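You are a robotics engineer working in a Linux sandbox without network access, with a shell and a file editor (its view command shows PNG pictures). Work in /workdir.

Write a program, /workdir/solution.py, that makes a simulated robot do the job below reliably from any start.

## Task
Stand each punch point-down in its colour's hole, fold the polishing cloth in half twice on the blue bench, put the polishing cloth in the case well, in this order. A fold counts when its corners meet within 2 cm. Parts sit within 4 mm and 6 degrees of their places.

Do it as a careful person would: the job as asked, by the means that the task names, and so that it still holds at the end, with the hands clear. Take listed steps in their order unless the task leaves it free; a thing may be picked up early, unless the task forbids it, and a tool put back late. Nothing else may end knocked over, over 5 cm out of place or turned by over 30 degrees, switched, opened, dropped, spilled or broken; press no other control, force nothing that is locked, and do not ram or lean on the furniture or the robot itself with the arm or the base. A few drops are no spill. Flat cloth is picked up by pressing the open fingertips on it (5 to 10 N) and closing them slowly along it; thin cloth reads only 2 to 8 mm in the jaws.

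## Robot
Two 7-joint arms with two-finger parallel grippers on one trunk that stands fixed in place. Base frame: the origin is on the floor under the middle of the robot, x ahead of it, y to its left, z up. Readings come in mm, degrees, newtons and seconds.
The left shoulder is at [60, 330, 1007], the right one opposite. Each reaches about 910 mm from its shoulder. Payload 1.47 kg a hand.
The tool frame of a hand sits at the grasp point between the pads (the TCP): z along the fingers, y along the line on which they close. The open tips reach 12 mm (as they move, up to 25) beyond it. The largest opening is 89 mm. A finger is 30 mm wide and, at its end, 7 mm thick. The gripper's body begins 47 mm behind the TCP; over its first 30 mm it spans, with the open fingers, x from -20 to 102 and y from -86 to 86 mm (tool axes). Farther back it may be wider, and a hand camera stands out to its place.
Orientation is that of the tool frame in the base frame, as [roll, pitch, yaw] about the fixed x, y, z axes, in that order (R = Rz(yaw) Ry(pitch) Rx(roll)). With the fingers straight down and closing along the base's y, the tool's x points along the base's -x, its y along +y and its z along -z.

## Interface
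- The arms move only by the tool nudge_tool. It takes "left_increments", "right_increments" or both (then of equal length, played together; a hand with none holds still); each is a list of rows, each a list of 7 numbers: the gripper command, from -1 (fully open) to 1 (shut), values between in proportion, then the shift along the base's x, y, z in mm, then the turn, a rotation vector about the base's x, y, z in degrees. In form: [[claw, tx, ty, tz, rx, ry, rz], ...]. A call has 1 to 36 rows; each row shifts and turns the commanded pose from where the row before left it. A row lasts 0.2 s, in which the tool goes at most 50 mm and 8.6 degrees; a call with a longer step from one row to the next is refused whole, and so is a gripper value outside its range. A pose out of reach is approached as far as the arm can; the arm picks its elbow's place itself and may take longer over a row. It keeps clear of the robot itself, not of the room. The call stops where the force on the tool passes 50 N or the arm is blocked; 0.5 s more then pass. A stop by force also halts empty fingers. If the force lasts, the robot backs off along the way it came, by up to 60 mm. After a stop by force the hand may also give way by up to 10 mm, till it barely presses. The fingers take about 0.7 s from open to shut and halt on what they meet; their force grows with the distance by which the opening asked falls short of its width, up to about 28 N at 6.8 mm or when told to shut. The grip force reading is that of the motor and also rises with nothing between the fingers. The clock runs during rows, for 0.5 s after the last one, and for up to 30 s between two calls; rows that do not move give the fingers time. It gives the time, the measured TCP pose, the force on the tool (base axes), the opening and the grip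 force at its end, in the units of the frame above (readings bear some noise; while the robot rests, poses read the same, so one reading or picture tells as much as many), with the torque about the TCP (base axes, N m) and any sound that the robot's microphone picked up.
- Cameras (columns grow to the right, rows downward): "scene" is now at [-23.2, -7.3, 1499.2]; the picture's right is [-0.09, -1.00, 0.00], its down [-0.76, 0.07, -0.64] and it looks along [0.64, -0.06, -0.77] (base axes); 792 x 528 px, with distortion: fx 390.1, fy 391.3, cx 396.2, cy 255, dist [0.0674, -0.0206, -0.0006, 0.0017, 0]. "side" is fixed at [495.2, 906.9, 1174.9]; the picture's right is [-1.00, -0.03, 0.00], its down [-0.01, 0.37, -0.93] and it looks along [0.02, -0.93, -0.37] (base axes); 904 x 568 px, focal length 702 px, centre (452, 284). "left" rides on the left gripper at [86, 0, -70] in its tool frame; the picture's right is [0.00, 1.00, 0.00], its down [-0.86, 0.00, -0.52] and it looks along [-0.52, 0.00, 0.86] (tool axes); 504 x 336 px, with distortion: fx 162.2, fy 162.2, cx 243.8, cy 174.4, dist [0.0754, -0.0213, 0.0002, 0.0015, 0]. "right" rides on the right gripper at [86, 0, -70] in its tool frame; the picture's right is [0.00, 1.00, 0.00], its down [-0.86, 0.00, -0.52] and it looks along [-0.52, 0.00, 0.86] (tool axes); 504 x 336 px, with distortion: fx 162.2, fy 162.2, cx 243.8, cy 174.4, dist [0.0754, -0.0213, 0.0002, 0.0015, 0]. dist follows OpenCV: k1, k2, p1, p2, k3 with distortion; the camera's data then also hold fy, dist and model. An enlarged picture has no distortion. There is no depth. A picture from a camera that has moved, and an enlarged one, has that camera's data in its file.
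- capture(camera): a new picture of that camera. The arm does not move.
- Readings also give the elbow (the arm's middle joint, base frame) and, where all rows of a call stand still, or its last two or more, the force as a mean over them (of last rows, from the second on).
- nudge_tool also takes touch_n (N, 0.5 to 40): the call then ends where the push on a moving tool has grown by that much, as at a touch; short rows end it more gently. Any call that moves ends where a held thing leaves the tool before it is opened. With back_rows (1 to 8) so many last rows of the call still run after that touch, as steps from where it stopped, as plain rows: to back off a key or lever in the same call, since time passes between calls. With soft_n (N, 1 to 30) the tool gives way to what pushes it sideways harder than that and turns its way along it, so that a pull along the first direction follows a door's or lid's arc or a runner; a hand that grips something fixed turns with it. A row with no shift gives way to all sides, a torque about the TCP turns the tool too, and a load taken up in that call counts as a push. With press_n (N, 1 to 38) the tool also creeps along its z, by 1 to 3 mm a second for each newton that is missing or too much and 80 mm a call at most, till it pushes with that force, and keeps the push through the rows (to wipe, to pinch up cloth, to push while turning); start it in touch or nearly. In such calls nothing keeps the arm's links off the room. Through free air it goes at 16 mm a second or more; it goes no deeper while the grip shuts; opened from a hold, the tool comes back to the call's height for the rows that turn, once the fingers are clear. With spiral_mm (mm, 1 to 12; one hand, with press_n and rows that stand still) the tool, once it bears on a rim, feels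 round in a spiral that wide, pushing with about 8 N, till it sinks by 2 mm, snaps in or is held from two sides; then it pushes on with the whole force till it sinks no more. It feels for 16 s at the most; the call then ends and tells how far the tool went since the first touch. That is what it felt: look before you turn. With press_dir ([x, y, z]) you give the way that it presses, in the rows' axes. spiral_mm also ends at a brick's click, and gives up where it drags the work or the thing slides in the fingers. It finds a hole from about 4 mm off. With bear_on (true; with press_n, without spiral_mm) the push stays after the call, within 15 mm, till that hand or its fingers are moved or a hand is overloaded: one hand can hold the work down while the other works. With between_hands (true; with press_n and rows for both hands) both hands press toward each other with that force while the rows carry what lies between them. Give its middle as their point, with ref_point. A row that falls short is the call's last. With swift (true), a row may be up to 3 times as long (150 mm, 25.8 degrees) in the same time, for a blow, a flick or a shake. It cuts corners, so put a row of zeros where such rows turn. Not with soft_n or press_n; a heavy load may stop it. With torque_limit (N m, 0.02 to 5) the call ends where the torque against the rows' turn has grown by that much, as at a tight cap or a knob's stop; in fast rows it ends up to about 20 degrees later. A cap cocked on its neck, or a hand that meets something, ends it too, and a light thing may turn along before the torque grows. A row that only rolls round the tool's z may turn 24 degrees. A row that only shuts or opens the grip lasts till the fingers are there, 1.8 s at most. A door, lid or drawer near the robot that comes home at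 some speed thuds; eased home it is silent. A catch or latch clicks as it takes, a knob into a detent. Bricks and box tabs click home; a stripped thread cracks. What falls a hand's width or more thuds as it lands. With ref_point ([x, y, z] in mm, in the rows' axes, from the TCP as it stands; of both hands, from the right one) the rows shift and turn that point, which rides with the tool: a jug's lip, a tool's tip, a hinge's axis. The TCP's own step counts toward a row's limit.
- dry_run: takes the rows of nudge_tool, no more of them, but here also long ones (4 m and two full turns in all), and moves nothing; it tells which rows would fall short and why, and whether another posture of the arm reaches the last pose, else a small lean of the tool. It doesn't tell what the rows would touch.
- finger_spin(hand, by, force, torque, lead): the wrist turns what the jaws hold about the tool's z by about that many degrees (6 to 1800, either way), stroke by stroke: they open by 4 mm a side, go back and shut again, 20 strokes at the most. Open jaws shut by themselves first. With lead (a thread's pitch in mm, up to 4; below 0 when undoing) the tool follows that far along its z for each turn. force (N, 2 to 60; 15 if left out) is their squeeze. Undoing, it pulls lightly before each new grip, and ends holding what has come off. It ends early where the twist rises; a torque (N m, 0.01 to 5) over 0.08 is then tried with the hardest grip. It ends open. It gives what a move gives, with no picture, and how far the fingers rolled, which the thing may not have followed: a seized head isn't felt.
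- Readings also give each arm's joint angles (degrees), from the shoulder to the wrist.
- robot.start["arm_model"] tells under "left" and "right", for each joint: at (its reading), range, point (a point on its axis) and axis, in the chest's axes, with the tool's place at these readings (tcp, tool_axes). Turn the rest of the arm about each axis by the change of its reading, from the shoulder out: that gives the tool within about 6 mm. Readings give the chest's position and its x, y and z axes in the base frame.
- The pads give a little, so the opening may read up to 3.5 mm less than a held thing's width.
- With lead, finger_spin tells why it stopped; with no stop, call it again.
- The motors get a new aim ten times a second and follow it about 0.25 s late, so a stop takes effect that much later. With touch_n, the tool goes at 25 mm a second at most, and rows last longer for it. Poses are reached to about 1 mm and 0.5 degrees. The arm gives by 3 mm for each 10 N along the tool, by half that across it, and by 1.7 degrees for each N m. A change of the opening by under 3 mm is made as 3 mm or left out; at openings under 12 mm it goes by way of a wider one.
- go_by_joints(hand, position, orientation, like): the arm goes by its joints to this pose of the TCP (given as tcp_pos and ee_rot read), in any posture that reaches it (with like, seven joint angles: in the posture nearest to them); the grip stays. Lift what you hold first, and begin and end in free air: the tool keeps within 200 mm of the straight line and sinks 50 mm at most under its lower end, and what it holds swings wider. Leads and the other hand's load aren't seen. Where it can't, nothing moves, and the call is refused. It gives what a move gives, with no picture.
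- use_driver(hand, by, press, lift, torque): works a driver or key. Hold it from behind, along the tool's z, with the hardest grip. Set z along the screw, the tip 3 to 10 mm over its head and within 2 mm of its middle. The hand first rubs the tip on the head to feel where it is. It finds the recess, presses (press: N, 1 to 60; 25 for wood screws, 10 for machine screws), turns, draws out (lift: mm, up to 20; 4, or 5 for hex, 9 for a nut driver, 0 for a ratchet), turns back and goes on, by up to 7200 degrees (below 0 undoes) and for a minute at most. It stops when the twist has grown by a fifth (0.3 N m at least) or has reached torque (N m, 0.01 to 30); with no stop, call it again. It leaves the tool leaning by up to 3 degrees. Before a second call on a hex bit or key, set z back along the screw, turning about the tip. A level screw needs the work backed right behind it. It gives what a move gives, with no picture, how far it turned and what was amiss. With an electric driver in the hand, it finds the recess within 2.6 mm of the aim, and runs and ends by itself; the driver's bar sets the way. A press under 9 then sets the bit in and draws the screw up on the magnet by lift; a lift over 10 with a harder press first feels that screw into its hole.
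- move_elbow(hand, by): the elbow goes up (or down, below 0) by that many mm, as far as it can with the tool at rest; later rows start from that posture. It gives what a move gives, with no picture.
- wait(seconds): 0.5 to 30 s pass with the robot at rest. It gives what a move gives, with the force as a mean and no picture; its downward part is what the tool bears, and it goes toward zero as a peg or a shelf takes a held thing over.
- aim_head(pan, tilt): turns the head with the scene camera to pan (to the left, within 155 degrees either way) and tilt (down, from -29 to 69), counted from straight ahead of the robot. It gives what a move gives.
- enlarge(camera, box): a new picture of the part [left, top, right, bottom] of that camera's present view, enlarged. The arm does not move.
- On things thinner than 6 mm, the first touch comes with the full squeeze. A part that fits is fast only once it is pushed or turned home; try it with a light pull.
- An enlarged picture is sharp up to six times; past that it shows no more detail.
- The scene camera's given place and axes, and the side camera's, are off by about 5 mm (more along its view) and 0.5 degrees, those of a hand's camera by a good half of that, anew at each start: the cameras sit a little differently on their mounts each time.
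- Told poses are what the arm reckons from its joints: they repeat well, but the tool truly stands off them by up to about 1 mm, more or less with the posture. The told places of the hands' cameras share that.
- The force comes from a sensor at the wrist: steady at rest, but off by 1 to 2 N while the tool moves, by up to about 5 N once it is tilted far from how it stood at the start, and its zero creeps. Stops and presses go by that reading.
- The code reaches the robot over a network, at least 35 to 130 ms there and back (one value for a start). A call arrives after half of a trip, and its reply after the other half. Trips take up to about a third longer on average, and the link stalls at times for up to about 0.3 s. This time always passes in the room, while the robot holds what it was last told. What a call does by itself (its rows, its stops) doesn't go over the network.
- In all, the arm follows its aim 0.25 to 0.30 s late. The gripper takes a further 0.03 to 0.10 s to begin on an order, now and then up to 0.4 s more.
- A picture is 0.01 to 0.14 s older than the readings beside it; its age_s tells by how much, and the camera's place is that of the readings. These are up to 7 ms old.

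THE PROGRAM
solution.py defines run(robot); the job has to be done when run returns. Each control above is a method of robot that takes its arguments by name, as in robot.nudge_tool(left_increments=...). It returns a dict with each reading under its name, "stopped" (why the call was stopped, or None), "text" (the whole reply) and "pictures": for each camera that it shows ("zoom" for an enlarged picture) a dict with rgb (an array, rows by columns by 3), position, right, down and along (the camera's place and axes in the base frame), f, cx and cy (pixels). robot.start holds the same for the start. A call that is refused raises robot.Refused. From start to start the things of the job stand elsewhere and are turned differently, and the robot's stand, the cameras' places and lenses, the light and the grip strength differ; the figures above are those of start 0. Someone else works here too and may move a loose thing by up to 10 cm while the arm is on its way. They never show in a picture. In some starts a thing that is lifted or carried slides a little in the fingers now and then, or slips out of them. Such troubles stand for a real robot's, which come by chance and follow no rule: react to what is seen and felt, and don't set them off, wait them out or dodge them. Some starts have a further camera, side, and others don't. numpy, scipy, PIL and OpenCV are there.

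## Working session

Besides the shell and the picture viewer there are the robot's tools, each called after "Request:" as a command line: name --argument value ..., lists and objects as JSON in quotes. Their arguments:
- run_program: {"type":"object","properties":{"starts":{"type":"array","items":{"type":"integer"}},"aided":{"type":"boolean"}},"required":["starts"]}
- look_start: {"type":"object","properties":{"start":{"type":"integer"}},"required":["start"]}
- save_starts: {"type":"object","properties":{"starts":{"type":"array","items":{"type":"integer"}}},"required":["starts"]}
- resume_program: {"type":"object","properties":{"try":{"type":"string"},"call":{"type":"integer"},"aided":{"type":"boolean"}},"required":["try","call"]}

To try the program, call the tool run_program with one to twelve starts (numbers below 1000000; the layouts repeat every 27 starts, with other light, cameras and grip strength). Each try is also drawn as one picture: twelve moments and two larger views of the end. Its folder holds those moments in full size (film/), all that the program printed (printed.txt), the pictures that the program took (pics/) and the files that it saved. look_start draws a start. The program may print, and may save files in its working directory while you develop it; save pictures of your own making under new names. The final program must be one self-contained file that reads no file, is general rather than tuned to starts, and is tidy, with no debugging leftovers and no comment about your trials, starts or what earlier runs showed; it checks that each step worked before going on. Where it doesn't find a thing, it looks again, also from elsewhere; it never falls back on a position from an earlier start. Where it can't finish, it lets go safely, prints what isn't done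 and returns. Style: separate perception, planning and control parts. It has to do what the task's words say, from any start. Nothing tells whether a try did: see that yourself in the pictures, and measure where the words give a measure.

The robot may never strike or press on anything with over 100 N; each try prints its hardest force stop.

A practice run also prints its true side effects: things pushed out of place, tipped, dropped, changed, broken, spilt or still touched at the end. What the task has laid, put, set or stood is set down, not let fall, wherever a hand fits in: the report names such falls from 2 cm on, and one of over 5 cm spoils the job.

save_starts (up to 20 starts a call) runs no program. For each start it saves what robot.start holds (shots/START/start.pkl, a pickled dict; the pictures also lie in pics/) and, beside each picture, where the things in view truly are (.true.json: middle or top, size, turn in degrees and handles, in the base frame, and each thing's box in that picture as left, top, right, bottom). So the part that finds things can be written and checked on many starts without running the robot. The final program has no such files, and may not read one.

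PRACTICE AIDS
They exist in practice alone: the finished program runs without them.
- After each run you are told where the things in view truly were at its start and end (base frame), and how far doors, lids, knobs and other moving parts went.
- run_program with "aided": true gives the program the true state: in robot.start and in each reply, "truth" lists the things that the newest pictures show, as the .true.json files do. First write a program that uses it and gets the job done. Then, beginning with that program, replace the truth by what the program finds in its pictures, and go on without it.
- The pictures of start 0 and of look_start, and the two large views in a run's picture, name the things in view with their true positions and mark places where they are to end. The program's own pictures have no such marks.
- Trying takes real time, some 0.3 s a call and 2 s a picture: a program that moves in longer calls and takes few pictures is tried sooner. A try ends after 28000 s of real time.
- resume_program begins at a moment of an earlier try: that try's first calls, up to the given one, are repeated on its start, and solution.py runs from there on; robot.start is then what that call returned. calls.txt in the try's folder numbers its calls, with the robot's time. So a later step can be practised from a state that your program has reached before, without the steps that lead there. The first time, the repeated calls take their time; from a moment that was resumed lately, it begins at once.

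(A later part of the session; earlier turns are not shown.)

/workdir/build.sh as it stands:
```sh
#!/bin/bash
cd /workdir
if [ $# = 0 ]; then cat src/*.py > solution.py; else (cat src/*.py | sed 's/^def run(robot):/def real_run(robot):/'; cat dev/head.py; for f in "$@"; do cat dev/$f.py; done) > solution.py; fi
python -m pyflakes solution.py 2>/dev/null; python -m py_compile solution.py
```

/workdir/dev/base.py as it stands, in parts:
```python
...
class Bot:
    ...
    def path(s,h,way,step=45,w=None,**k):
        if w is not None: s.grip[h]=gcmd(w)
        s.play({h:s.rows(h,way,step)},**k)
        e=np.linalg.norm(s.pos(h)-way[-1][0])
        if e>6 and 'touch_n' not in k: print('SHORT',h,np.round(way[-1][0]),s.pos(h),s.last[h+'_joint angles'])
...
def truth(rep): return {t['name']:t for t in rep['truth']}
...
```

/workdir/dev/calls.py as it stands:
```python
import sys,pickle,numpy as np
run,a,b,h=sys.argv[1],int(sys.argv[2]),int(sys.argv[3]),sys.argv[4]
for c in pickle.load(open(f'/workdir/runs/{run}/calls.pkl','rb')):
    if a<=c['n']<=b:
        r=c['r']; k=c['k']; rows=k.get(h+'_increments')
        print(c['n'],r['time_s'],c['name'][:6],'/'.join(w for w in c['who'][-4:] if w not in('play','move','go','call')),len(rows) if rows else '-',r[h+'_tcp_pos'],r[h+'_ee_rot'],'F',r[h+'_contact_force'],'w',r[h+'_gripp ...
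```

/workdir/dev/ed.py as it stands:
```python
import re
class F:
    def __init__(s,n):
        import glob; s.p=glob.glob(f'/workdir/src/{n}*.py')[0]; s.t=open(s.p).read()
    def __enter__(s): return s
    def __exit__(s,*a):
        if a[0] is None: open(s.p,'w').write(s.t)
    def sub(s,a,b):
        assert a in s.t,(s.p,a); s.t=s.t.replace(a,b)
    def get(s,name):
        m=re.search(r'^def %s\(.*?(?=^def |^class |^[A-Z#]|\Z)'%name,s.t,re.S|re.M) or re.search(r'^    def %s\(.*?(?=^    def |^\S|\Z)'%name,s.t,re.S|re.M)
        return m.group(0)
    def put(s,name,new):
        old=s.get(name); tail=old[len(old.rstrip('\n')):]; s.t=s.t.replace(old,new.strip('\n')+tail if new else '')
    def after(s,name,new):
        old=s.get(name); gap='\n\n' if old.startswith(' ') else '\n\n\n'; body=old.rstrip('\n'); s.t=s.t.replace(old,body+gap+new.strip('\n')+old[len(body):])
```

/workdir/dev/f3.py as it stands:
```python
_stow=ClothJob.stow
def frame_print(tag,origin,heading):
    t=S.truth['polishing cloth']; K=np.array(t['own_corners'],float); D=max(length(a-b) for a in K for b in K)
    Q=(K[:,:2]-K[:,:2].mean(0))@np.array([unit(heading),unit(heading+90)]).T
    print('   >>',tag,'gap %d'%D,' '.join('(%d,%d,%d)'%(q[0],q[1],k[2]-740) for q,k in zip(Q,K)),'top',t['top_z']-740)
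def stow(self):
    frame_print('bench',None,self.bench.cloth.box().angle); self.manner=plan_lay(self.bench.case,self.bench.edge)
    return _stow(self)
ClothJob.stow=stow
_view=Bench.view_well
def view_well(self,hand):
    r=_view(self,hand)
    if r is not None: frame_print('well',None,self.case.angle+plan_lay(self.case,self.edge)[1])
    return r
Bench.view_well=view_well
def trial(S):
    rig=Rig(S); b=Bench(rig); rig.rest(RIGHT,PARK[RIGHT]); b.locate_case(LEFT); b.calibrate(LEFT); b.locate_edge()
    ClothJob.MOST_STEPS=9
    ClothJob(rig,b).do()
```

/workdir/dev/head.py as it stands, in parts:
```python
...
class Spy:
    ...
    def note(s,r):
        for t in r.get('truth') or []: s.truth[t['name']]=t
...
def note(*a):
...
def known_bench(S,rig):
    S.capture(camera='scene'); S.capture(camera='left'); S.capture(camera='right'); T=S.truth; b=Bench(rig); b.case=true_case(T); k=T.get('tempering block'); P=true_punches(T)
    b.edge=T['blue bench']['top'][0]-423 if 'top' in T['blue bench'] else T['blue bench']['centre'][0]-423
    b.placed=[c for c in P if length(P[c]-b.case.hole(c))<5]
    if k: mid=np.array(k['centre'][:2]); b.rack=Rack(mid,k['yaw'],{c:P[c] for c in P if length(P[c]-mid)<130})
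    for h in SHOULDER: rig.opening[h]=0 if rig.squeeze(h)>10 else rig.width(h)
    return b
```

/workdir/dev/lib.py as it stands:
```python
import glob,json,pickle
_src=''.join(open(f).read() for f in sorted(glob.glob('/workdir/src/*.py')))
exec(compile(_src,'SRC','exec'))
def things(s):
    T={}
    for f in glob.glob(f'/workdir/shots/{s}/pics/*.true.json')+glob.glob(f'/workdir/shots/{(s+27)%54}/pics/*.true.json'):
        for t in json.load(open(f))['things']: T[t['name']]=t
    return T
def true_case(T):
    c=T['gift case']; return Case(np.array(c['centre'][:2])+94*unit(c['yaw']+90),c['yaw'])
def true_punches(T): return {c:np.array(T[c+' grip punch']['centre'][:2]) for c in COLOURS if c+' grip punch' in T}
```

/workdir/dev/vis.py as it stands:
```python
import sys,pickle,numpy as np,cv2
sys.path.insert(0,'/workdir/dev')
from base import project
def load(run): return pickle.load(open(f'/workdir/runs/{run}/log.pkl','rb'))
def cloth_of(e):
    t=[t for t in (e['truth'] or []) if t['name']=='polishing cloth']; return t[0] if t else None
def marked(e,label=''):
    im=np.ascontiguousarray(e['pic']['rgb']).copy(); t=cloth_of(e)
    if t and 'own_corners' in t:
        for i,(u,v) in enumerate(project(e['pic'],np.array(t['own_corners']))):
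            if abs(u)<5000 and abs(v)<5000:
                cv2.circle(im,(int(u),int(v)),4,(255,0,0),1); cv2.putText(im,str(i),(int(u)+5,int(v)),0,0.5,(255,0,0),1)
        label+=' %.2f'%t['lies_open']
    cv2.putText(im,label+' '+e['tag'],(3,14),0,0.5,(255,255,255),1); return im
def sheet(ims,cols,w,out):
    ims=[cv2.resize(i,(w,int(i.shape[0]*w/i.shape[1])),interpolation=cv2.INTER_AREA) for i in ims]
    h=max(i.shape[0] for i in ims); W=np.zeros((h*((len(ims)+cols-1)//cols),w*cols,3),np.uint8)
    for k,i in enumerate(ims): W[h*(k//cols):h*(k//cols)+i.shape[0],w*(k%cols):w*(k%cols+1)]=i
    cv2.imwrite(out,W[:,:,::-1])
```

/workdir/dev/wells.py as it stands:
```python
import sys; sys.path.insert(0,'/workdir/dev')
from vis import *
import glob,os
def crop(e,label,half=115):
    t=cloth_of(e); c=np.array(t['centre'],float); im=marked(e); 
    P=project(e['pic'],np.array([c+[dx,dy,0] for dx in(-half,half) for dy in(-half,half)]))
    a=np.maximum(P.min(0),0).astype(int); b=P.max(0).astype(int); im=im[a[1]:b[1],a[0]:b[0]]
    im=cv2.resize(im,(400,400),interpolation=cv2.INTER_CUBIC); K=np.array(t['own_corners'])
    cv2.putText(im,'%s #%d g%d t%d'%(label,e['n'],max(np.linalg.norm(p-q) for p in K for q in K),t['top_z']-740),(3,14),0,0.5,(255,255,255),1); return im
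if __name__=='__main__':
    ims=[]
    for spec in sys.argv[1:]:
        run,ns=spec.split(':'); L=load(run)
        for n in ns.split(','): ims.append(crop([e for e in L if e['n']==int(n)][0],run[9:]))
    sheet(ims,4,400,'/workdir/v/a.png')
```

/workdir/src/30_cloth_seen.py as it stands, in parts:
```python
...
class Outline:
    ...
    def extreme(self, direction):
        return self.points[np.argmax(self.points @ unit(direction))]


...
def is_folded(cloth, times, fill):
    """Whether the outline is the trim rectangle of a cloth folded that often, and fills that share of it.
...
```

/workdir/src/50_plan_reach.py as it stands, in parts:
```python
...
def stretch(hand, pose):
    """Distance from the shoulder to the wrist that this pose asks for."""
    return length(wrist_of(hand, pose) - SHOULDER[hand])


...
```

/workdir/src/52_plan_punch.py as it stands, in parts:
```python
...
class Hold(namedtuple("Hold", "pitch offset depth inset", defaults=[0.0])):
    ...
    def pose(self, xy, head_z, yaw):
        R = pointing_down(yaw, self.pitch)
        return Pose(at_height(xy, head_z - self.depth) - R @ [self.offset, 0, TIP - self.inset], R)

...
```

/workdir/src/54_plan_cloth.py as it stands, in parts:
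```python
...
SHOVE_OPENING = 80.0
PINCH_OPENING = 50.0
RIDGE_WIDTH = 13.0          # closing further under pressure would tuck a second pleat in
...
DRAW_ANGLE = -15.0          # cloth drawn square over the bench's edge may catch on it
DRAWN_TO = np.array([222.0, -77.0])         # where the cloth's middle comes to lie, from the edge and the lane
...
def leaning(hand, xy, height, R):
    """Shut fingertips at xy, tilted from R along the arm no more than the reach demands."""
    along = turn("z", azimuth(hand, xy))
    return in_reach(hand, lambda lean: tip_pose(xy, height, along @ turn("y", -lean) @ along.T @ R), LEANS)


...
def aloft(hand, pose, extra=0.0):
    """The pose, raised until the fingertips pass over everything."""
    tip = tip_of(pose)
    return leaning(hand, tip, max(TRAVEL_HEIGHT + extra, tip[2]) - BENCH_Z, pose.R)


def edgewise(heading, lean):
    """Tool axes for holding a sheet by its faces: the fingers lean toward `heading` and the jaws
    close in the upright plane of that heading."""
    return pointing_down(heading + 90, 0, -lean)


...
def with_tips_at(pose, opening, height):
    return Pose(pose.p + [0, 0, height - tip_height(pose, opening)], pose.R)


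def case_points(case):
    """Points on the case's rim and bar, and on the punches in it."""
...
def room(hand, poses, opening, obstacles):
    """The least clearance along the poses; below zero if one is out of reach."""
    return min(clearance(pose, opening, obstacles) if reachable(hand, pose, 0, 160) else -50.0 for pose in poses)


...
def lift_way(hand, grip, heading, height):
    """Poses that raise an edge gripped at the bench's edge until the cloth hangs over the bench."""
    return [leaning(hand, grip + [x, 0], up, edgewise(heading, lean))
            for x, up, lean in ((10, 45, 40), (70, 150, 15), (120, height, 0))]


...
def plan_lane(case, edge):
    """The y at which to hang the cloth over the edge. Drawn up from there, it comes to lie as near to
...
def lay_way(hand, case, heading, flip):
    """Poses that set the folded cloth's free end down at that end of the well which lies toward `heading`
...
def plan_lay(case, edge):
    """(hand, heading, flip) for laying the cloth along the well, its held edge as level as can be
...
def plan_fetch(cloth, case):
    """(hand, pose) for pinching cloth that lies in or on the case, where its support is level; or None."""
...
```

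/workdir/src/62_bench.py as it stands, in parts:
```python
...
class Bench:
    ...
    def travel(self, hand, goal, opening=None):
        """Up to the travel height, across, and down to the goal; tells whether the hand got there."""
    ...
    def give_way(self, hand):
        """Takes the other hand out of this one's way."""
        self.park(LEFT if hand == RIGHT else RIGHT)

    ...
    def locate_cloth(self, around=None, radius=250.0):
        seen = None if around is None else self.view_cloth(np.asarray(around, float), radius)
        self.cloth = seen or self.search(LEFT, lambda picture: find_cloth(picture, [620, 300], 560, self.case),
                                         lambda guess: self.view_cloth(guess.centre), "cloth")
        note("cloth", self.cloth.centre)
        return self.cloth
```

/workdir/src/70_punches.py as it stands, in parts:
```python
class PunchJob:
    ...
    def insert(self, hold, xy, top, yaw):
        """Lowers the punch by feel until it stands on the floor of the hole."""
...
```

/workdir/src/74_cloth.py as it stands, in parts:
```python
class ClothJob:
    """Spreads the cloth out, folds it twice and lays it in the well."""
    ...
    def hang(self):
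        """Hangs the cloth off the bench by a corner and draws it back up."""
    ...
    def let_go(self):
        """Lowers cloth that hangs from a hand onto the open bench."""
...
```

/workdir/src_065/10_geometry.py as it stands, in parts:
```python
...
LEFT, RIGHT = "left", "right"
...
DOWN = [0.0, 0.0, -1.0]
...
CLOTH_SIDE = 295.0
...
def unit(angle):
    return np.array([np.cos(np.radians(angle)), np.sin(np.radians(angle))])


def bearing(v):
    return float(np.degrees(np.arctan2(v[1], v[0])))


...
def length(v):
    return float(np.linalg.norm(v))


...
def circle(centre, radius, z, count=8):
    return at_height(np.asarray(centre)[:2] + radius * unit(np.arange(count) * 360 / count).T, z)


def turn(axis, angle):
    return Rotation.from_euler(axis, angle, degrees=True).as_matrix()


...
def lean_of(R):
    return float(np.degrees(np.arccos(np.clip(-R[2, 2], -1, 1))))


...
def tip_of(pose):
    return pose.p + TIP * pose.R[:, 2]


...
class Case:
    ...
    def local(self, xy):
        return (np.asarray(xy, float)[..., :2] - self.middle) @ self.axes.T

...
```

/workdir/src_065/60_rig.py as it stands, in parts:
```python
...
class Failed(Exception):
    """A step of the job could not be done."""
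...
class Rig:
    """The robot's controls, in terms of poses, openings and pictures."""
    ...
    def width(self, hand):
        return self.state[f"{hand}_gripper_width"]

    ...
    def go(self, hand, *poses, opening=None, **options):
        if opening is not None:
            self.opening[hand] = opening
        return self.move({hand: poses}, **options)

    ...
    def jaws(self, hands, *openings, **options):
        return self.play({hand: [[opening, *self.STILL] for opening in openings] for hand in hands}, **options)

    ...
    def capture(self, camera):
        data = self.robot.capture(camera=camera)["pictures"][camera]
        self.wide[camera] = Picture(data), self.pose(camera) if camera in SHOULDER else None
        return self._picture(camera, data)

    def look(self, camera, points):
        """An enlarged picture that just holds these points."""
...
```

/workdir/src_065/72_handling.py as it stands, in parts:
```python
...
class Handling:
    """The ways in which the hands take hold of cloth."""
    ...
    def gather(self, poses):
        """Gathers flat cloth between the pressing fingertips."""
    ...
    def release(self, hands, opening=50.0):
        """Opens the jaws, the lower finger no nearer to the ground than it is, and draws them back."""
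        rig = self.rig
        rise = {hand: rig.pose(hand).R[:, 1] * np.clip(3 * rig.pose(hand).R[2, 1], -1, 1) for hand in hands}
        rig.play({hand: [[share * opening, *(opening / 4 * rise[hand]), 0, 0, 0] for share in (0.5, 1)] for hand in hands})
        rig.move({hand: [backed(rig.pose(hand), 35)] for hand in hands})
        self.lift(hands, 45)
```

View /workdir/v/a.png

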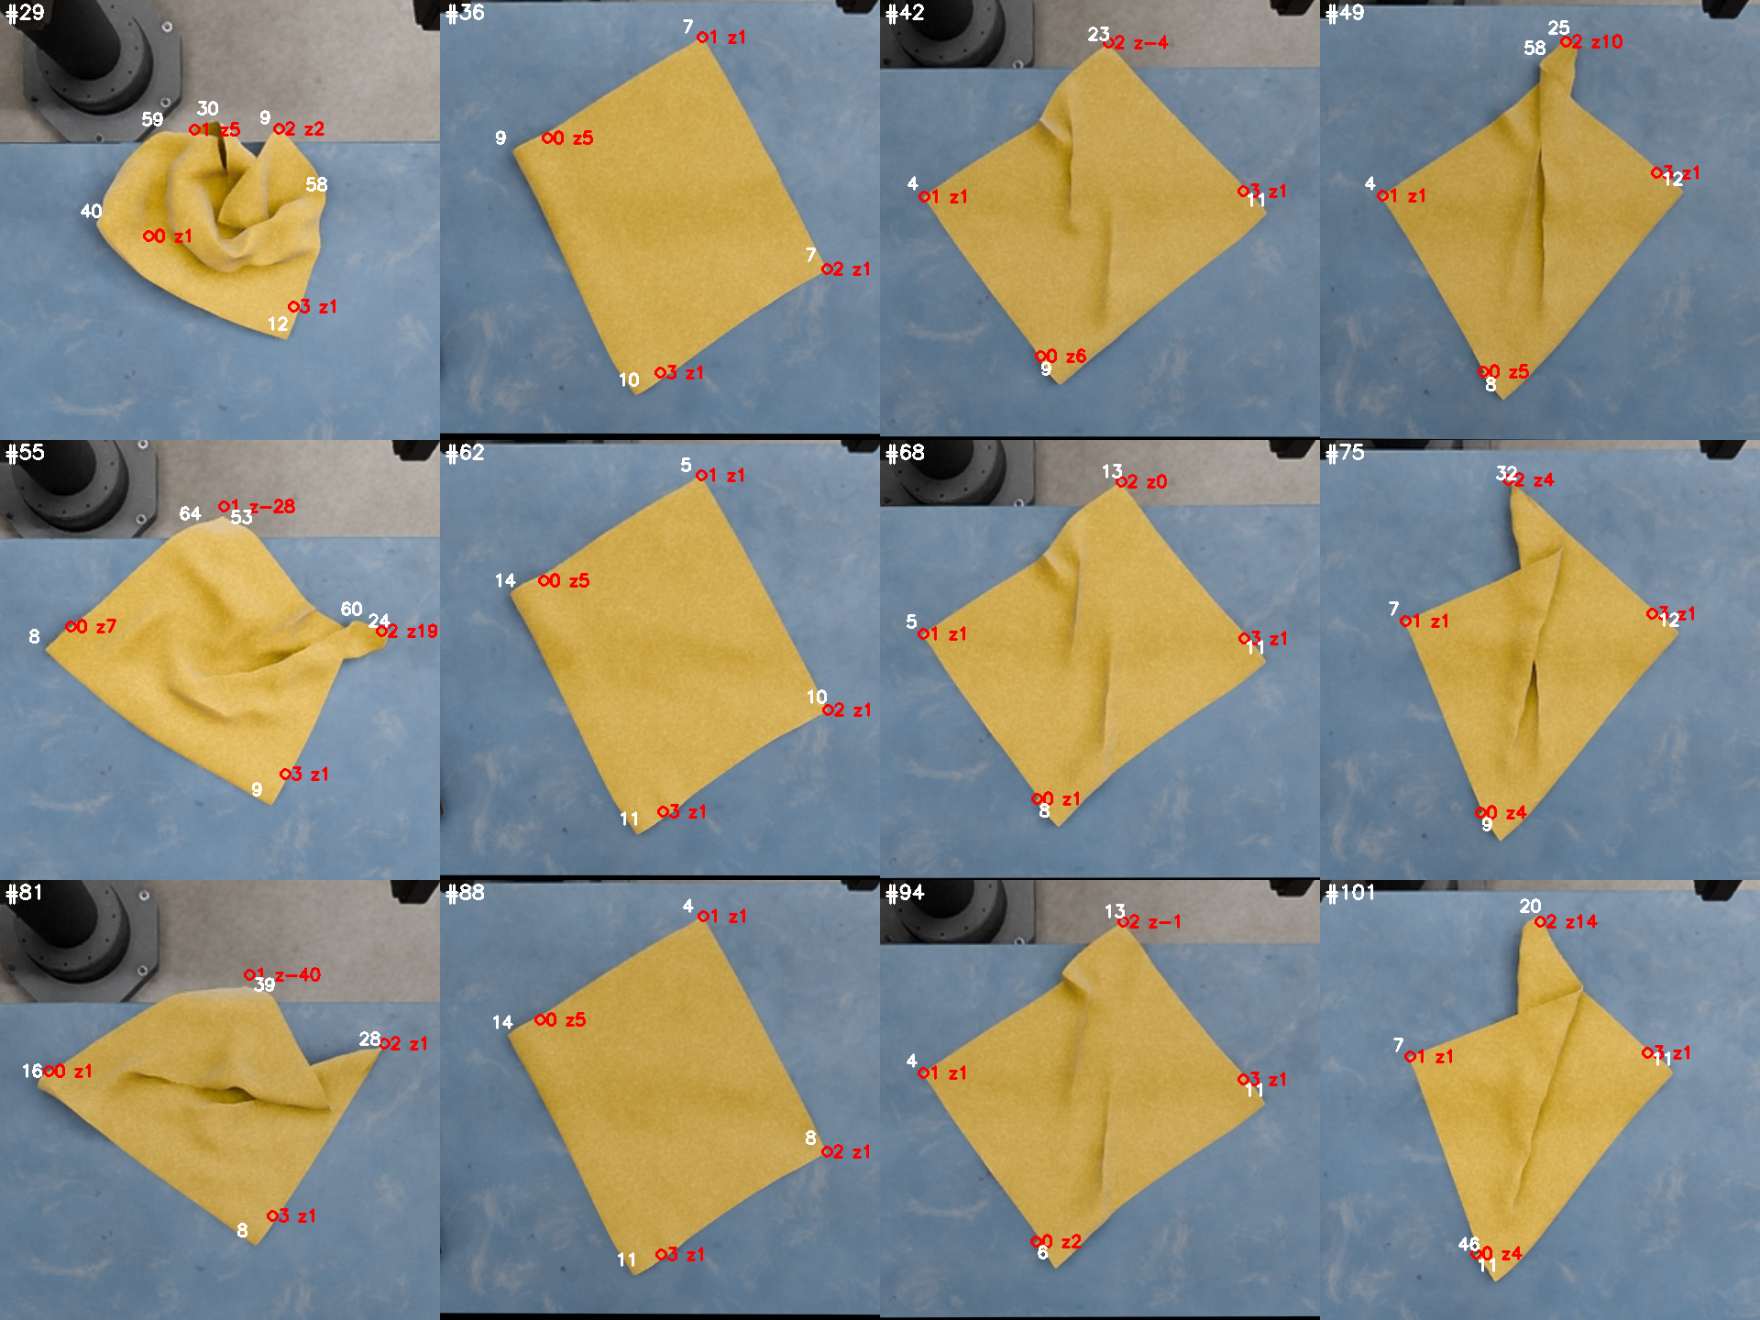

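```bash
cd /workdir; python dev/calls.py 067_start148 123 150 left; python dev/wells.py 067_start148:137,149 067_start147:145 067_start135:145 067_start149:154 067_start160:126
```

```text
124 246.3 nudge_ travel 17 [270.1, 596.8, 870.1] [110.1, -0.1, 89.4] F [-0.5, -0.8, -1.1] w 88.8 0.0 
125 248.3 nudge_ scoop 7 [319.1, 597.1, 747.1] [110.0, 0.1, 89.8] F [-1.8, -0.6, -1.2] w 69.9 0.1 
126 250.7 nudge_ stow/stow/scoop 8 [302.2, 597.0, 757.1] [110.0, 0.0, 89.9] F [-1.1, -0.7, -0.6] w 5.2 28.3 
127 258.5 nudge_ stow 36 [720.1, 52.2, 1049.8] [135.0, 0.3, 117.8] F [-1.1, 0.1, -1.0] w 4.8 27.4 
128 259.5 nudge_ travel 1 [720.3, 49.9, 1046.8] [134.8, -0.1, 117.5] F [-1.2, -0.2, -0.8] w 4.8 28.5 
129 261.5 nudge_ stow 6 [717.8, 50.2, 859.9] [125.4, 0.1, 117.6] F [-1.2, 0.1, -0.8] w 4.8 28.0 
130 264.9 nudge_ stow 14 [551.7, -36.4, 778.7] [137.6, -0.3, 117.4] F [-0.3, 0.1, 2.4] w 4.8 27.9 
131 266.0 nudge_ stow/stow/release 2 [567.2, -28.1, 793.8] [137.8, -0.2, 117.3] F [-1.3, 0.0, -0.5] w 49.7 0.0 
132 267.0 nudge_ stow/release 1 [546.3, -39.1, 820.5] [137.7, -0.1, 117.3] F [-0.9, 0.0, -0.4] w 49.7 0.0 
133 267.8 nudge_ release/lift 1 [546.2, -39.4, 865.4] [137.8, -0.1, 117.2] F [-1.0, -0.1, -0.1] w 49.1 0.1 
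134 272.9 nudge_ travel 22 [547.9, 52.4, 1032.6] [-179.8, -15.2, -32.1] F [0.0, -0.2, 0.5] w 49.1 0.1 
136 274.1 nudge_ travel 1 [549.6, 52.7, 1034.7] [-180.0, -14.8, -32.0] F [0.3, 0.5, -0.1] w 49.1 0.1 
138 276.5 nudge_ travel 7 [614.2, -8.4, 843.3] [179.9, 0.0, -11.7] F [0.5, 0.3, 0.7] w 49.7 0.2 
139 280.3 nudge_ pinch_by_feel 2 [613.8, -8.8, 775.1] [180.0, 0.0, -11.3] F [0.3, 0.2, 1.9] w 49.7 0.3 stopped in row 2 (left hand): the force on the too
140 281.5 nudge_ fetch/pinch_by_feel/jaws 3 [613.5, -8.8, 774.4] [180.0, -0.2, -11.3] F [0.8, 0.3, 4.3] w 49.7 0.8 
141 285.4 nudge_ fetch/pinch_by_feel/gather 9 [614.5, -8.0, 776.7] [179.8, -0.5, -11.0] F [-0.2, 1.9, 6.2] w 13.3 0.8 
142 287.1 nudge_ fetch/pinch_by_feel/gather 3 [613.6, -8.8, 776.8] [-180.0, -0.2, -11.3] F [0.4, 0.9, 1.4] w 0.0 22.3 
143 288.5 nudge_ is_stowed/fetch/release 2 [613.5, -8.5, 776.6] [-180.0, -0.2, -11.4] F [0.2, 0.2, 0.4] w 49.7 0.0 
144 289.5 nudge_ fetch/release 1 [612.7, -8.4, 812.0] [-180.0, -0.3, -11.3] F [0.2, 0.3, 0.4] w 49.7 0.0 
145 291.2 nudge_ release/lift 1 [613.0, -8.9, 855.6] [-180.0, -0.2, -11.4] F [0.5, 0.2, 0.1] w 49.7 0.1 
146 293.8 nudge_ travel 6 [549.1, 52.5, 1035.3] [179.7, -14.9, -31.9] F [0.0, -0.4, -0.1] w 49.7 0.0 
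148 295.1 nudge_ travel 1 [549.0, 52.2, 1034.1] [-179.7, -15.2, -32.1] F [0.1, -0.3, 0.0] w 49.7 0.0 
150 298.2 nudge_ travel 7 [614.4, -6.5, 843.7] [179.9, 0.1, -11.6] F [0.4, 0.3, 0.1] w 49.7 0.1 
```

View /workdir/v/a.png

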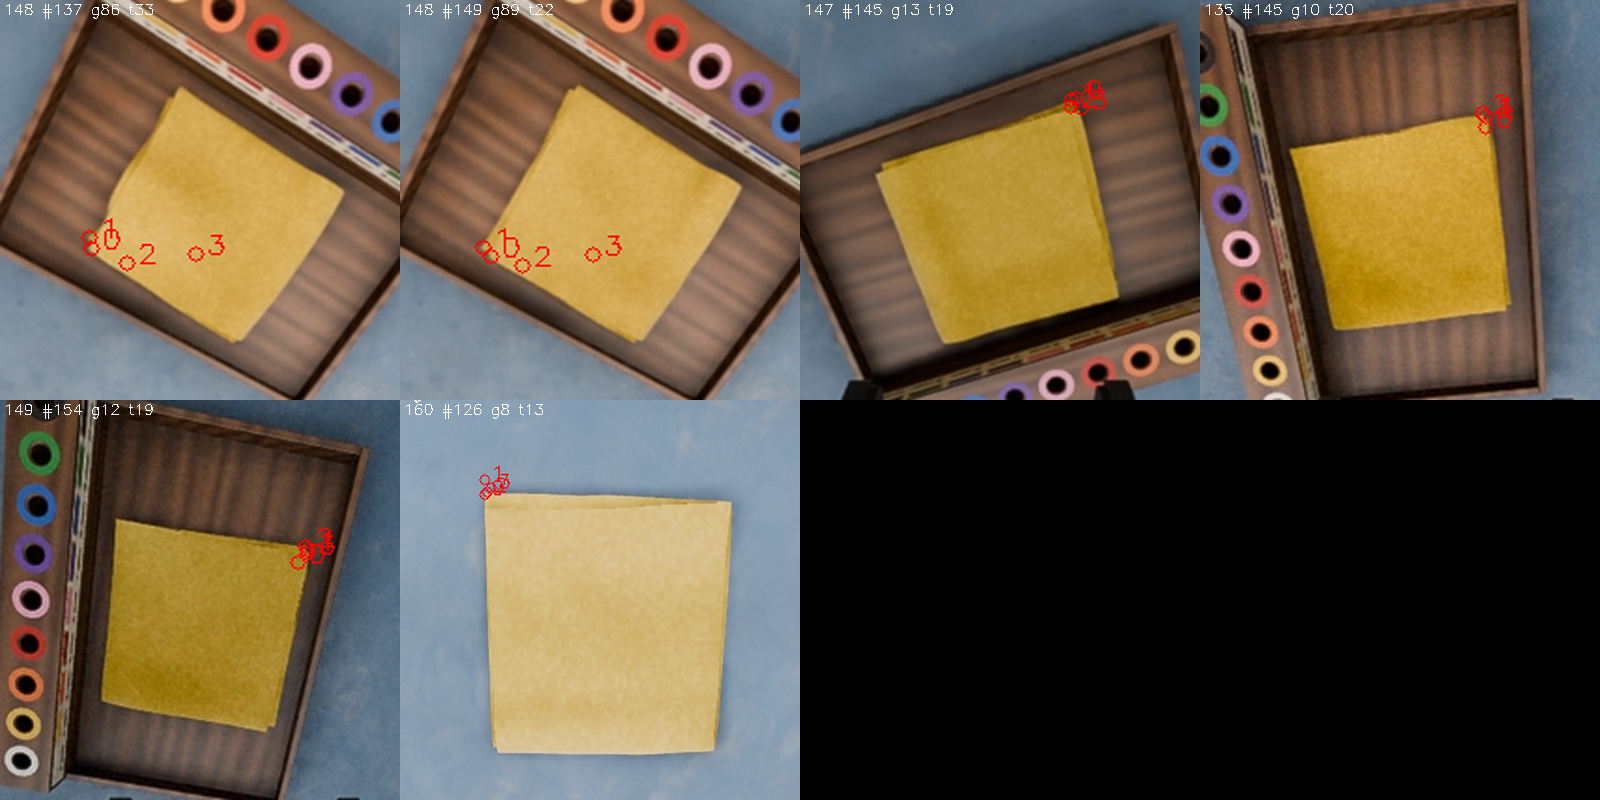

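```bash
cd /workdir; cat > dev/s2.py <<'E'

def corners_rel(tag,hand,rig,heading,origin=None,cam='scene'):
    S.tag=tag; tip=tip_of(rig.pose(hand))
    rig.look(cam,np.r_[circle(tip,130,tip[2]+20),circle(tip,130,max(740,tip[2]-140))]); S.tag=''
    t=S.truth['polishing cloth']; K=np.array(t['own_corners'],float); D=max(length(a-b) for a in K for b in K)
    origin=tip[:2] if origin is None else origin
    A=np.array([unit(heading),unit(heading+90)]); Q=(K[:,:2]-origin)@A.T
    print('#%d %-8s tip %d,%d w %.1f gap %d |'%(S.n,tag,(tip[:2]-origin)@A[0],tip[2]-740,rig.width(hand),D),' '.join('(%d,%d,%d)'%(q[0],q[1],k[2]-740) for q,k in zip(Q,K)),'top',t['top_z']-740)
def trial(S):
    rig=Rig(S); bench=b=known_bench(S,rig); hands=Handling(rig); job=ClothJob(rig,b); job.folds=2
    try: rig.capture('side'); cam='side'
    except S.Refused: cam='scene'
    hand,*manner=plan_lay(b.case,b.edge); print(hand,manner,cam)
    grip=tip_of(rig.pose(hand))[:2]; way=lay_way(hand,b.case,*manner); h=b.case.angle+manner[0]; W=b.case.well
    rig.go(hand,*lift_way(hand,grip,0,290),way[0],step=30); corners_rel('over',hand,rig,h,W,cam)
    b.travel(hand,way[0]); corners_rel('over2',hand,rig,h,W,cam)
    for i,p in enumerate(way[1:]):
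        rig.go(hand,p,step=18 if i else 35); corners_rel('st%d'%(i+1),hand,rig,h,W,cam)
    hands.release([hand]); corners_rel('let go',hand,rig,h,W,cam)
E
./build.sh s2
```

```text
(no output)
```

Request:
resume_program --try "067_start148" --call 126 --aided true

```text
start 148: the program ran to its end; ended at 266 s after 22 calls; force stops 0; side effects: none; picture: runs/068_start148/film.png
truly, at the start (base frame, mm): gift case middle [618.0, -22.0, 771.0], turned -153.0 degrees; white grip punch middle [628.0, -340.0, 802.0], turned -105.0 degrees; yellow grip punch middle [508.0, -308.0, 804.0], turned -105.0 degrees; orange grip punch middle [688.0, -356.0, 806.0], turned -105.0 degrees; red grip punch middle [568.0, -324.0, 808.0], turned -105.0 degrees; pink grip punch middle [718.0, -364.0, 810.0], turned -105.0 degrees; purple grip punch middle [479.0, -300.0, 812.0], turned -105.0 degrees; blue grip punch middle [598.0, -332.0, 814.0], turned -105.0 degrees; green grip punch middle [658.0, -348.0, 816.0], turned -105.0 degrees; black grip punch middle [538.0, -316.0, 818.0], turned -105.0 degrees; polishing cloth middle [495.0, 351.0, 756.0], its own corners [[502.0, 414.0, 741.0], [569.0, 338.0, 778.0], [574.0, 257.0, 741.0], [359.0, 352.0, 741.0]], 38% lying open; blue bench top [755.0, 100.0, 740.0], turned -90.0 degrees; case well top [610.0, -5.0, 746.0], turned -153.0 degrees
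truly, at the end (base frame, mm): gift case middle [618.0, -22.0, 771.0], turned -153.0 degrees; white grip punch middle [628.0, -340.0, 802.0], turned -105.0 degrees; yellow grip punch middle [508.0, -308.0, 804.0], turned -105.0 degrees; orange grip punch middle [688.0, -356.0, 806.0], turned -105.0 degrees; red grip punch middle [568.0, -324.0, 808.0], turned -105.0 degrees; pink grip punch middle [718.0, -364.0, 810.0], turned -105.0 degrees; purple grip punch middle [479.0, -300.0, 812.0], turned -105.0 degrees; blue grip punch middle [598.0, -332.0, 814.0], turned -105.0 degrees; green grip punch middle [658.0, -348.0, 816.0], turned -105.0 degrees; black grip punch middle [538.0, -316.0, 818.0], turned -105.0 degrees; polishing cloth middle [614.0, -1.0, 750.0], its own corners [[642.0, 93.0, 751.0], [652.0, 95.0, 749.0], [655.0, 88.0, 747.0], [641.0, 87.0, 747.0]], 28% lying open; blue bench top [755.0, 100.0, 740.0], turned -90.0 degrees; case well top [610.0, -5.0, 746.0], turned -153.0 degrees; tempering block middle [598.0, -332.0, 771.0], turned -15.0 degrees
left [180, 0] side
#6 over     tip 138,290 w 4.0 gap 16 | (157,56,164) (161,48,150) (157,48,150) (150,50,157) top 306.0
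#8 over2    tip 140,289 w 4.0 gap 17 | (156,57,162) (157,46,148) (154,46,148) (147,48,154) top 305.0
#10 st1      tip 140,107 w 3.6 gap 49 | (199,71,1) (162,47,1) (158,54,3) (153,53,1) top 118.0
#12 st2      tip 70,73 w 3.6 gap 25 | (174,62,4) (158,48,1) (153,50,1) (151,50,1) top 86.0
#14 st3      tip -1,40 w 3.6 gap 13 | (118,70,11) (128,67,9) (127,60,7) (115,65,7) top 54.0
#16 st4      tip -29,26 w 3.6 gap 14 | (95,70,11) (103,67,9) (103,60,7) (90,66,7) top 41.0
#18 st5      tip -51,19 w 3.6 gap 14 | (74,72,11) (83,69,9) (82,62,7) (69,67,7) top 33.0
#22 let go   tip -56,106 w 50.1 gap 14 | (73,72,11) (83,69,9) (82,62,7) (69,67,7) top 24.0
sim 266.3 real 127 calls 22
```

```bash
cd /workdir; python dev/calls.py 067_start160 158 165 left; python - <<'E'
import sys; sys.path.insert(0,'/workdir/dev')
from ed import F
with F('54') as f:
    f.put('lay_way','''
def lay_way(hand, case, heading, flip):
    """Poses that lower the folded cloth's free end outside that end of the well which lies toward `heading`
    (in the case's frame), and draw it in over the wall, so that all its layers trail. With a flip of
    180 degrees it comes to lie on its other face."""
    heading += case.angle
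    stations = [(145, 290, 45), (170, 205, 52), (170, 130, 55), (120, 100, 55), (70, 75, 50), (0, 40, 44),
                (-30, 26, 42), (-52, 19, 42)]
    return [leaning(hand, case.well + along * unit(heading), height, edgewise(heading, lean) @ turn("z", flip))
            for along, height, lean in stations]
''')
    f.put('choose_corner','''
def choose_corner(cloth, just_hung, sense):
    """The bend of the outline that is likeliest to be a free corner. After a hanging, it is to be a
    neighbour of the corner that was pinned, so that the pleats of that hanging are pulled apart; and
    rather the one that carries on round the cloth in the same sense, since two corners can keep a hem."""
    pinned = cloth.extreme(DRAW_ANGLE)

    def doubt(corner):
        return (corner.doubt + just_hung * 0.2 * min(abs(length(corner.point - pinned) - CLOTH_SIDE), 100)
                - 9 * sense * side_of(corner, cloth))

    return min(cloth.corners, key=doubt)


def side_of(corner, cloth):
    """1 or -1 as the corner lies left or right of the way that the cloth was drawn up."""
    return np.sign((corner.point - cloth.centre) @ unit(DRAW_ANGLE + 90))
''')
with F('72') as f:
    f.sub('''    def gather(self, poses):
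        """Gathers flat cloth between the pressing fingertips."""
        rig = self.rig
        openings = np.linspace(PINCH_OPENING, RIDGE_WIDTH, 10)
''','''    def gather(self, poses, opening, force):
        """Gathers flat cloth between the pressing fingertips."""
        rig = self.rig
        openings = np.linspace(opening, RIDGE_WIDTH, int(opening / 5))
''')
    f.sub("for hand, pose in poses.items()}, press_n=6, press_dir=DOWN)","for hand, pose in poses.items()}, press_n=force, press_dir=DOWN)")
    f.sub("return self.gather(poses)","return self.gather(poses, PINCH_OPENING, 6)")
    f.put('pinch_by_feel','''
    def pinch_by_feel(self, hand, pose, force):
        """Pinches up cloth whose height is not known. Layers take a wider pinch than a single sheet."""
        self.rig.go(hand, with_tips_at(pose, SHOVE_OPENING, 0), touch_n=5)
        self.rig.jaws([hand], *[SHOVE_OPENING] * 3, press_n=force, press_dir=DOWN)
        return self.gather({hand: pose}, SHOVE_OPENING, force)
''')
with F('54') as f:
    f.sub("room(hand, [pose], PINCH_OPENING, obstacles) > 8","room(hand, [pose], SHOVE_OPENING, obstacles) > 8")
with F('74') as f:
    f.sub('''        self.hung = False       # whether the last step was a hanging
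''','''        self.hangings = []      # of the present run of them: (side of the corner, area afterward)
''')
    f.sub("is_folded(bench.cloth, 2, 0.95):","is_folded(bench.cloth, 2, 0.93):")
    f.sub("0.955 if self.hung else 0.925","0.955 if self.hangings else 0.925")
    f.sub('''            else:
                self.hang()
''','''            elif len(self.hangings) > 3 + np.argmax([0] + [area // 5000 for _, area in self.hangings]):
                self.fetch(bench.cloth)
                bench.give_way(LEFT)
                bench.locate_cloth()
            else:
                self.hang()
''')
    f.sub("corner, lane = choose_corner(cloth, self.hung), plan_lane(bench.case, bench.edge)\n",
          "sense = self.hangings[-1][0] if len(self.hangings) > 1 else 0\n        corner, lane = choose_corner(cloth, bool(self.hangings), sense), plan_lane(bench.case, bench.edge)\n        side = side_of(corner, cloth)\n")
    f.sub('''        self.folds, self.crease, self.hung = min(self.folds, 1), None, True
        bench.locate_cloth([bench.edge, lane] + DRAWN_TO)
''','''        self.folds, self.crease = min(self.folds, 1), None
        self.hangings.append((side, bench.locate_cloth([bench.edge, lane] + DRAWN_TO).area))
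''')
    f.sub("self.hung = False","self.hangings = []")
    f.put('fetch','''
    def fetch(self, cloth):
        """Pinches the cloth up, wherever it lies, and lets it down loosely on the open bench."""
        rig, bench = self.rig, self.bench
        plan = plan_fetch(cloth, bench.case)
        if plan is None:
            raise Failed("the cloth lies where no hand can get at it")
        hand, pose = plan
        self.hangings = []
        bench.give_way(hand)
        for force in (8, 11):
            if (bench.travel(hand, with_tips_at(pose, SHOVE_OPENING, 80), SHOVE_OPENING)
                    and self.hands.pinch_by_feel(hand, pose, force)):
                rig.go(hand, aloft(hand, pose, 200), step=30)
                self.let_go()
                break
            self.hands.release([hand])
''')
E
python - <<'E'
import sys; sys.path.insert(0,'/workdir/dev')
from lib import *
for n in range(27):
    T=things(n); c=true_case(T); e=T['blue bench']['top'][0]-423
    h,*m=plan_lay(c,e); w=lay_way(h,c,*m); ob=case_points(c)
    print(n,h,m,round(room(h,w,0,ob)),[round(lean_of(p.R)) for p in w],'skew',round(max(np.degrees(np.arcsin(abs(p.R[2,0]))) for p in w[1:])),tip_of(w[2]).round(),[round(stretch(h,p)) for p in w[:3]])
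E
```

```text
159 312.3 nudge_ hang/press 12 [503.0, 414.9, 769.0] [180.0, 0.2, 66.5] F [-0.1, 0.1, 0.0] w 0.0 16.9 
160 313.5 nudge_ hang/press/jaws 3 [505.5, 415.6, 765.9] [179.8, -0.3, 66.6] F [-5.1, -1.7, 25.1] w 0.0 17.1 
161 321.4 nudge_ drag 36 [352.1, 353.7, 765.4] [-178.6, 0.6, -66.6] F [0.2, 6.3, 23.7] w 0.0 16.8 
162 323.0 nudge_ drag 5 [353.3, 429.9, 765.3] [-179.0, -0.1, -67.2] F [0.1, -7.0, 28.0] w 0.0 16.6 
163 323.9 nudge_ drag 15 [367.6, 431.2, 765.7] [-179.3, 0.2, -66.8] F [0.1, 0.7, 4.0] w 0.0 0.0 stopped in row 2 (left hand): the force on the too
164 324.7 nudge_ drag 15 [374.0, 429.9, 765.4] [-179.4, 0.3, -66.7] F [-2.1, 1.9, 10.5] w 0.4 0.7 
165 325.5 nudge_ drag 15 [374.0, 429.8, 765.4] [-179.4, 0.3, -66.7] F [-2.6, 1.7, 11.9] w 0.4 0.5 
0 left [0, 180] 8 [45, 52, 55, 55, 50, 44, 42, 42] skew 0 [736. -24. 870.] [519, 505, 499]
1 right [180, 0] 8 [49, 52, 55, 55, 50, 44, 42, 42] skew 0 [869. -39. 870.] [608, 609, 602]
2 right [0, 180] 8 [45, 52, 55, 55, 50, 44, 42, 42] skew 0 [734. 112. 870.] [585, 568, 560]
3 left [180, 0] 8 [55, 59, 61, 58, 51, 44, 42, 42] skew 10 [ 617. -242.  870.] [608, 610, 609]
4 right [180, 0] 8 [54, 59, 59, 55, 50, 44, 42, 42] skew 4 [878. -50. 870.] [608, 608, 610]
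5 right [180, 0] 8 [45, 52, 55, 55, 50, 44, 42, 42] skew 0 [693. 117. 870.] [590, 569, 560]
6 left [180, 0] 8 [45, 52, 55, 55, 50, 44, 42, 42] skew 0 [861.  73. 870.] [594, 583, 577]
7 right [0, 180] 8 [59, 66, 71, 55, 50, 44, 42, 42] skew 9 [783. 157. 870.] [608, 610, 610]
8 right [0, 180] 8 [49, 53, 55, 55, 50, 44, 42, 42] skew 1 [699.  91. 870.] [607, 608, 602]
9 right [0, 180] 4 [52, 56, 58, 58, 52, 46, 44, 44] skew 12 [685.  79. 870.] [609, 610, 608]
10 right [0, 0] -50 [55, 63, 109, 55, 50, 44, 42, 42] skew 11 [889. -26. 870.] [608, 609, 624]
11 right [0, 180] 8 [45, 52, 55, 55, 50, 44, 42, 42] skew 0 [ 837. -118.  870.] [599, 581, 572]
12 left [180, 0] 8 [53, 57, 59, 56, 50, 44, 42, 42] skew 9 [ 703. -123.  870.] [608, 609, 609]
13 left [180, 0] 8 [45, 52, 55, 55, 50, 44, 42, 42] skew 0 [761.  72. 870.] [581, 557, 548]
14 left [0, 180] 8 [49, 53, 55, 55, 50, 44, 42, 42] skew 0 [ 726. -227.  870.] [607, 608, 605]
15 left [180, 0] 8 [45, 52, 55, 55, 50, 44, 42, 42] skew 0 [765.  -3. 870.] [544, 529, 522]
16 left [180, 0] 8 [57, 63, 66, 55, 50, 44, 42, 42] skew 7 [860.   2. 870.] [610, 610, 610]
17 right [0, 180] 8 [55, 60, 62, 55, 50, 44, 42, 42] skew 4 [875. -21. 870.] [607, 610, 609]
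18 left [180, 0] 8 [45, 52, 55, 55, 50, 44, 42, 42] skew 0 [829.  23. 870.] [580, 569, 563]
19 left [0, 180] 8 [45, 52, 55, 55, 50, 44, 42, 42] skew 0 [742.  88. 870.] [509, 488, 479]
20 left [180, 0] 8 [45, 52, 55, 55, 50, 44, 42, 42] skew 0 [852. 115. 870.] [580, 567, 561]
21 left [180, 0] 8 [45, 52, 55, 55, 50, 44, 42, 42] skew 0 [ 748. -131.  870.] [585, 573, 567]
22 left [180, 0] 8 [45, 52, 55, 55, 50, 44, 42, 42] skew 0 [783. -73. 870.] [591, 577, 570]
23 right [0, 180] 8 [45, 52, 55, 55, 50, 44, 42, 42] skew 0 [788.  52. 870.] [589, 574, 567]
24 left [0, 180] 8 [53, 59, 60, 55, 50, 44, 42, 42] skew 2 [ 758. -202.  870.] [608, 609, 610]
25 right [180, 0] 8 [47, 52, 55, 55, 50, 44, 42, 42] skew 0 [ 877. -115.  870.] [609, 602, 594]
26 right [180, 0] 8 [45, 52, 55, 55, 50, 44, 42, 42] skew 0 [720. 113. 870.] [564, 549, 541]
```

```bash
cd /workdir; python - <<'E'
import sys; sys.path.insert(0,'/workdir/dev')
from ed import F
with F('54') as f:
    f.sub("def lay_way(hand, case, heading, flip):","def lay_way(hand, case, heading, flip, start):")
    f.sub("""    stations = [(145, 290, 45), (170, 205, 52), (170, 130, 55), (120, 100, 55), (70, 75, 50), (0, 40, 44),
                (-30, 26, 42), (-52, 19, 42)]""","""    stations = [(start - 20, 290, 45), (start, 205, 55), (start, 130, 58), (115, 98, 55), (70, 75, 50), (0, 40, 44),
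                (-30, 26, 42), (-52, 19, 42)]""")
    f.sub('"""(hand, heading, flip) for laying','"""(hand, way) for laying')
    f.sub("""for hand, heading, flip in product((LEFT, RIGHT), (0, 180), (0, 180)):
        way = lay_way(hand, case, heading, flip)""","""for hand, heading, flip, start in product((LEFT, RIGHT), (0, 180), (0, 180), (162, 155, 148, 141)):
        way = lay_way(hand, case, heading, flip, start)""")
    f.sub("""choices.append((skew + upright / 2 + 6 * max(0, 10 - free) + toll[hand] + flip / 60, hand, heading, flip))
    return min(choices)[1:]""","""choices.append((skew + upright / 2 + 6 * max(0, 8 - free) + toll[hand] + flip / 60 - 0.6 * start, hand, way))
    return min(choices, key=lambda choice: choice[0])[1:]""")
with F('74') as f:
    f.sub("""        hand, *manner = plan_lay(bench.case, bench.edge)
        note("lay", hand, manner)
""","""        hand, way = plan_lay(bench.case, bench.edge)
        note("lay", hand, bench.case.local(tip_of(way[2])))
""")
    f.sub("""            way = lay_way(hand, bench.case, *manner)
""","")
    f.sub("""                rig.go(hand, way[1], step=35)
                rig.go(hand, *way[2:], step=18)""","""                rig.go(hand, *way[1:3], step=25)
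                rig.go(hand, *way[3:], step=18)""")
E
python - <<'E'
import sys; sys.path.insert(0,'/workdir/dev')
from lib import *
for n in range(27):
    T=things(n); c=true_case(T); e=T['blue bench']['top'][0]-423
    h,w=plan_lay(c,e); ob=case_points(c)
    print(n,h,c.local(tip_of(w[2])).round(),'flip',w[-1].R[2,1]*edgewise(0,42)[2,1]<0,round(room(h,w,0,ob)),[round(lean_of(p.R)) for p in w],'skew',round(max(np.degrees(np.arcsin(abs(p.R[2,0]))) for p in w[1:])),tip_of(w[2]).round(),[round(stretch(h,p)) for p in w[:3]])
E
```

```text
0 left [ 162. -113.] flip True 8 [45, 55, 58, 55, 50, 44, 42, 42] skew 0 [728. -21. 870.] [516, 491, 488]
1 left [-155. -113.] flip False 8 [60, 66, 72, 55, 50, 44, 42, 42] skew 7 [854. -40. 870.] [608, 610, 610]
2 right [ 162. -113.] flip True 8 [45, 55, 58, 55, 50, 44, 42, 42] skew 0 [730. 105. 870.] [582, 555, 549]
3 left [-162. -113.] flip False 8 [55, 61, 64, 57, 51, 44, 42, 42] skew 9 [ 619. -234.  870.] [607, 609, 609]
4 left [-148. -113.] flip False 8 [57, 63, 70, 55, 50, 44, 42, 42] skew 4 [856. -47. 870.] [610, 610, 610]
5 right [-162. -113.] flip False 8 [45, 55, 58, 55, 50, 44, 42, 42] skew 0 [691. 109. 870.] [589, 559, 551]
6 left [-162. -113.] flip False 8 [45, 55, 58, 55, 50, 44, 42, 42] skew 0 [853.  75. 870.] [592, 569, 566]
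7 right [ 162. -113.] flip True 8 [58, 64, 66, 55, 50, 44, 42, 42] skew 5 [779. 149. 870.] [608, 609, 610]
8 right [ 162. -113.] flip True 8 [49, 55, 58, 55, 50, 44, 42, 42] skew 0 [699.  83. 870.] [610, 606, 598]
9 right [ 162. -113.] flip True 4 [52, 59, 61, 58, 52, 46, 44, 44] skew 12 [687.  71. 870.] [609, 610, 609]
10 right [ 162. -113.] flip True 8 [54, 58, 59, 55, 50, 44, 42, 42] skew 1 [882. -31. 870.] [608, 608, 609]
11 left [ 148. -113.] flip True 8 [53, 57, 58, 55, 50, 44, 42, 42] skew 0 [ 816. -111.  870.] [609, 609, 609]
12 left [-162. -113.] flip False 8 [53, 60, 62, 56, 50, 44, 42, 42] skew 8 [ 704. -115.  870.] [608, 608, 609]
13 left [-162. -113.] flip False 8 [45, 55, 58, 55, 50, 44, 42, 42] skew 0 [754.  68. 870.] [579, 548, 540]
14 left [ 162. -113.] flip True 8 [48, 55, 58, 55, 50, 44, 42, 42] skew 0 [ 721. -221.  870.] [608, 596, 593]
15 left [-162. -113.] flip False 8 [45, 55, 58, 55, 50, 44, 42, 42] skew 0 [757.  -2. 870.] [542, 515, 511]
16 left [-162. -113.] flip False 8 [57, 62, 63, 55, 50, 44, 42, 42] skew 4 [852.   1. 870.] [608, 609, 610]
17 right [ 162. -113.] flip True 8 [54, 58, 58, 55, 50, 44, 42, 42] skew 1 [869. -27. 870.] [608, 609, 610]
18 left [-162. -113.] flip False 8 [45, 55, 58, 55, 50, 44, 42, 42] skew 0 [821.  25. 870.] [577, 555, 552]
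19 left [ 162. -113.] flip True 8 [45, 55, 58, 55, 50, 44, 42, 42] skew 0 [734.  87. 870.] [506, 475, 468]
20 left [-162. -113.] flip False 8 [45, 55, 58, 55, 50, 44, 42, 42] skew 0 [844. 115. 870.] [578, 553, 549]
21 left [-162. -113.] flip False 8 [45, 55, 58, 55, 50, 44, 42, 42] skew 0 [ 742. -125.  870.] [582, 559, 555]
22 left [-162. -113.] flip False 8 [45, 55, 58, 55, 50, 44, 42, 42] skew 0 [775. -71. 870.] [588, 563, 559]
23 right [ 162. -113.] flip True 8 [45, 55, 58, 55, 50, 44, 42, 42] skew 0 [783.  46. 870.] [586, 561, 556]
24 left [ 162. -113.] flip True 8 [52, 55, 58, 55, 50, 44, 42, 42] skew 0 [ 750. -198.  870.] [608, 608, 605]
25 right [-162. -113.] flip False 8 [46, 55, 58, 55, 50, 44, 42, 42] skew 0 [ 869. -114.  870.] [610, 588, 583]
26 right [-162. -113.] flip False 8 [45, 55, 58, 55, 50, 44, 42, 42] skew 0 [715. 107. 870.] [562, 535, 530]
```

```bash
cd /workdir; python - <<'E'
s=open('dev/s2.py').read()
i=s.index("    hand,*manner=plan_lay")
s=s[:i]+'''    hand,way=plan_lay(b.case,b.edge); W=b.case.well; h=bearing(tip_of(way[2])[:2]-W)
    grip=tip_of(rig.pose(hand))[:2]
    rig.go(hand,*lift_way(hand,grip,0,290),way[0],step=30); b.travel(hand,way[0]); corners_rel('over2',hand,rig,h,W,cam)
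    rig.go(hand,*way[1:3],step=25); corners_rel('down',hand,rig,h,W,cam)
    rig.go(hand,*way[3:],step=18); corners_rel('drawn',hand,rig,h,W,cam)
    hands.release([hand]); corners_rel('let go',hand,rig,h,W,cam)
    cloth=b.view_well(hand); is_folded(cloth,2,0.94); job.fetch(cloth); b.locate_cloth()
'''
open('dev/s2.py','w').write(s)
s=open('dev/f3.py').read()
s=s.replace("; self.manner=plan_lay(self.bench.case,self.bench.edge)","").replace("self.case.angle+plan_lay(self.case,self.edge)[1]","bearing(tip_of(plan_lay(self.case,self.edge)[1][2])[:2]-self.case.well)").replace("MOST_STEPS=9","MOST_STEPS=12")
open('dev/f3.py','w').write(s)
E
./build.sh s2
```

```text
(no output)
```

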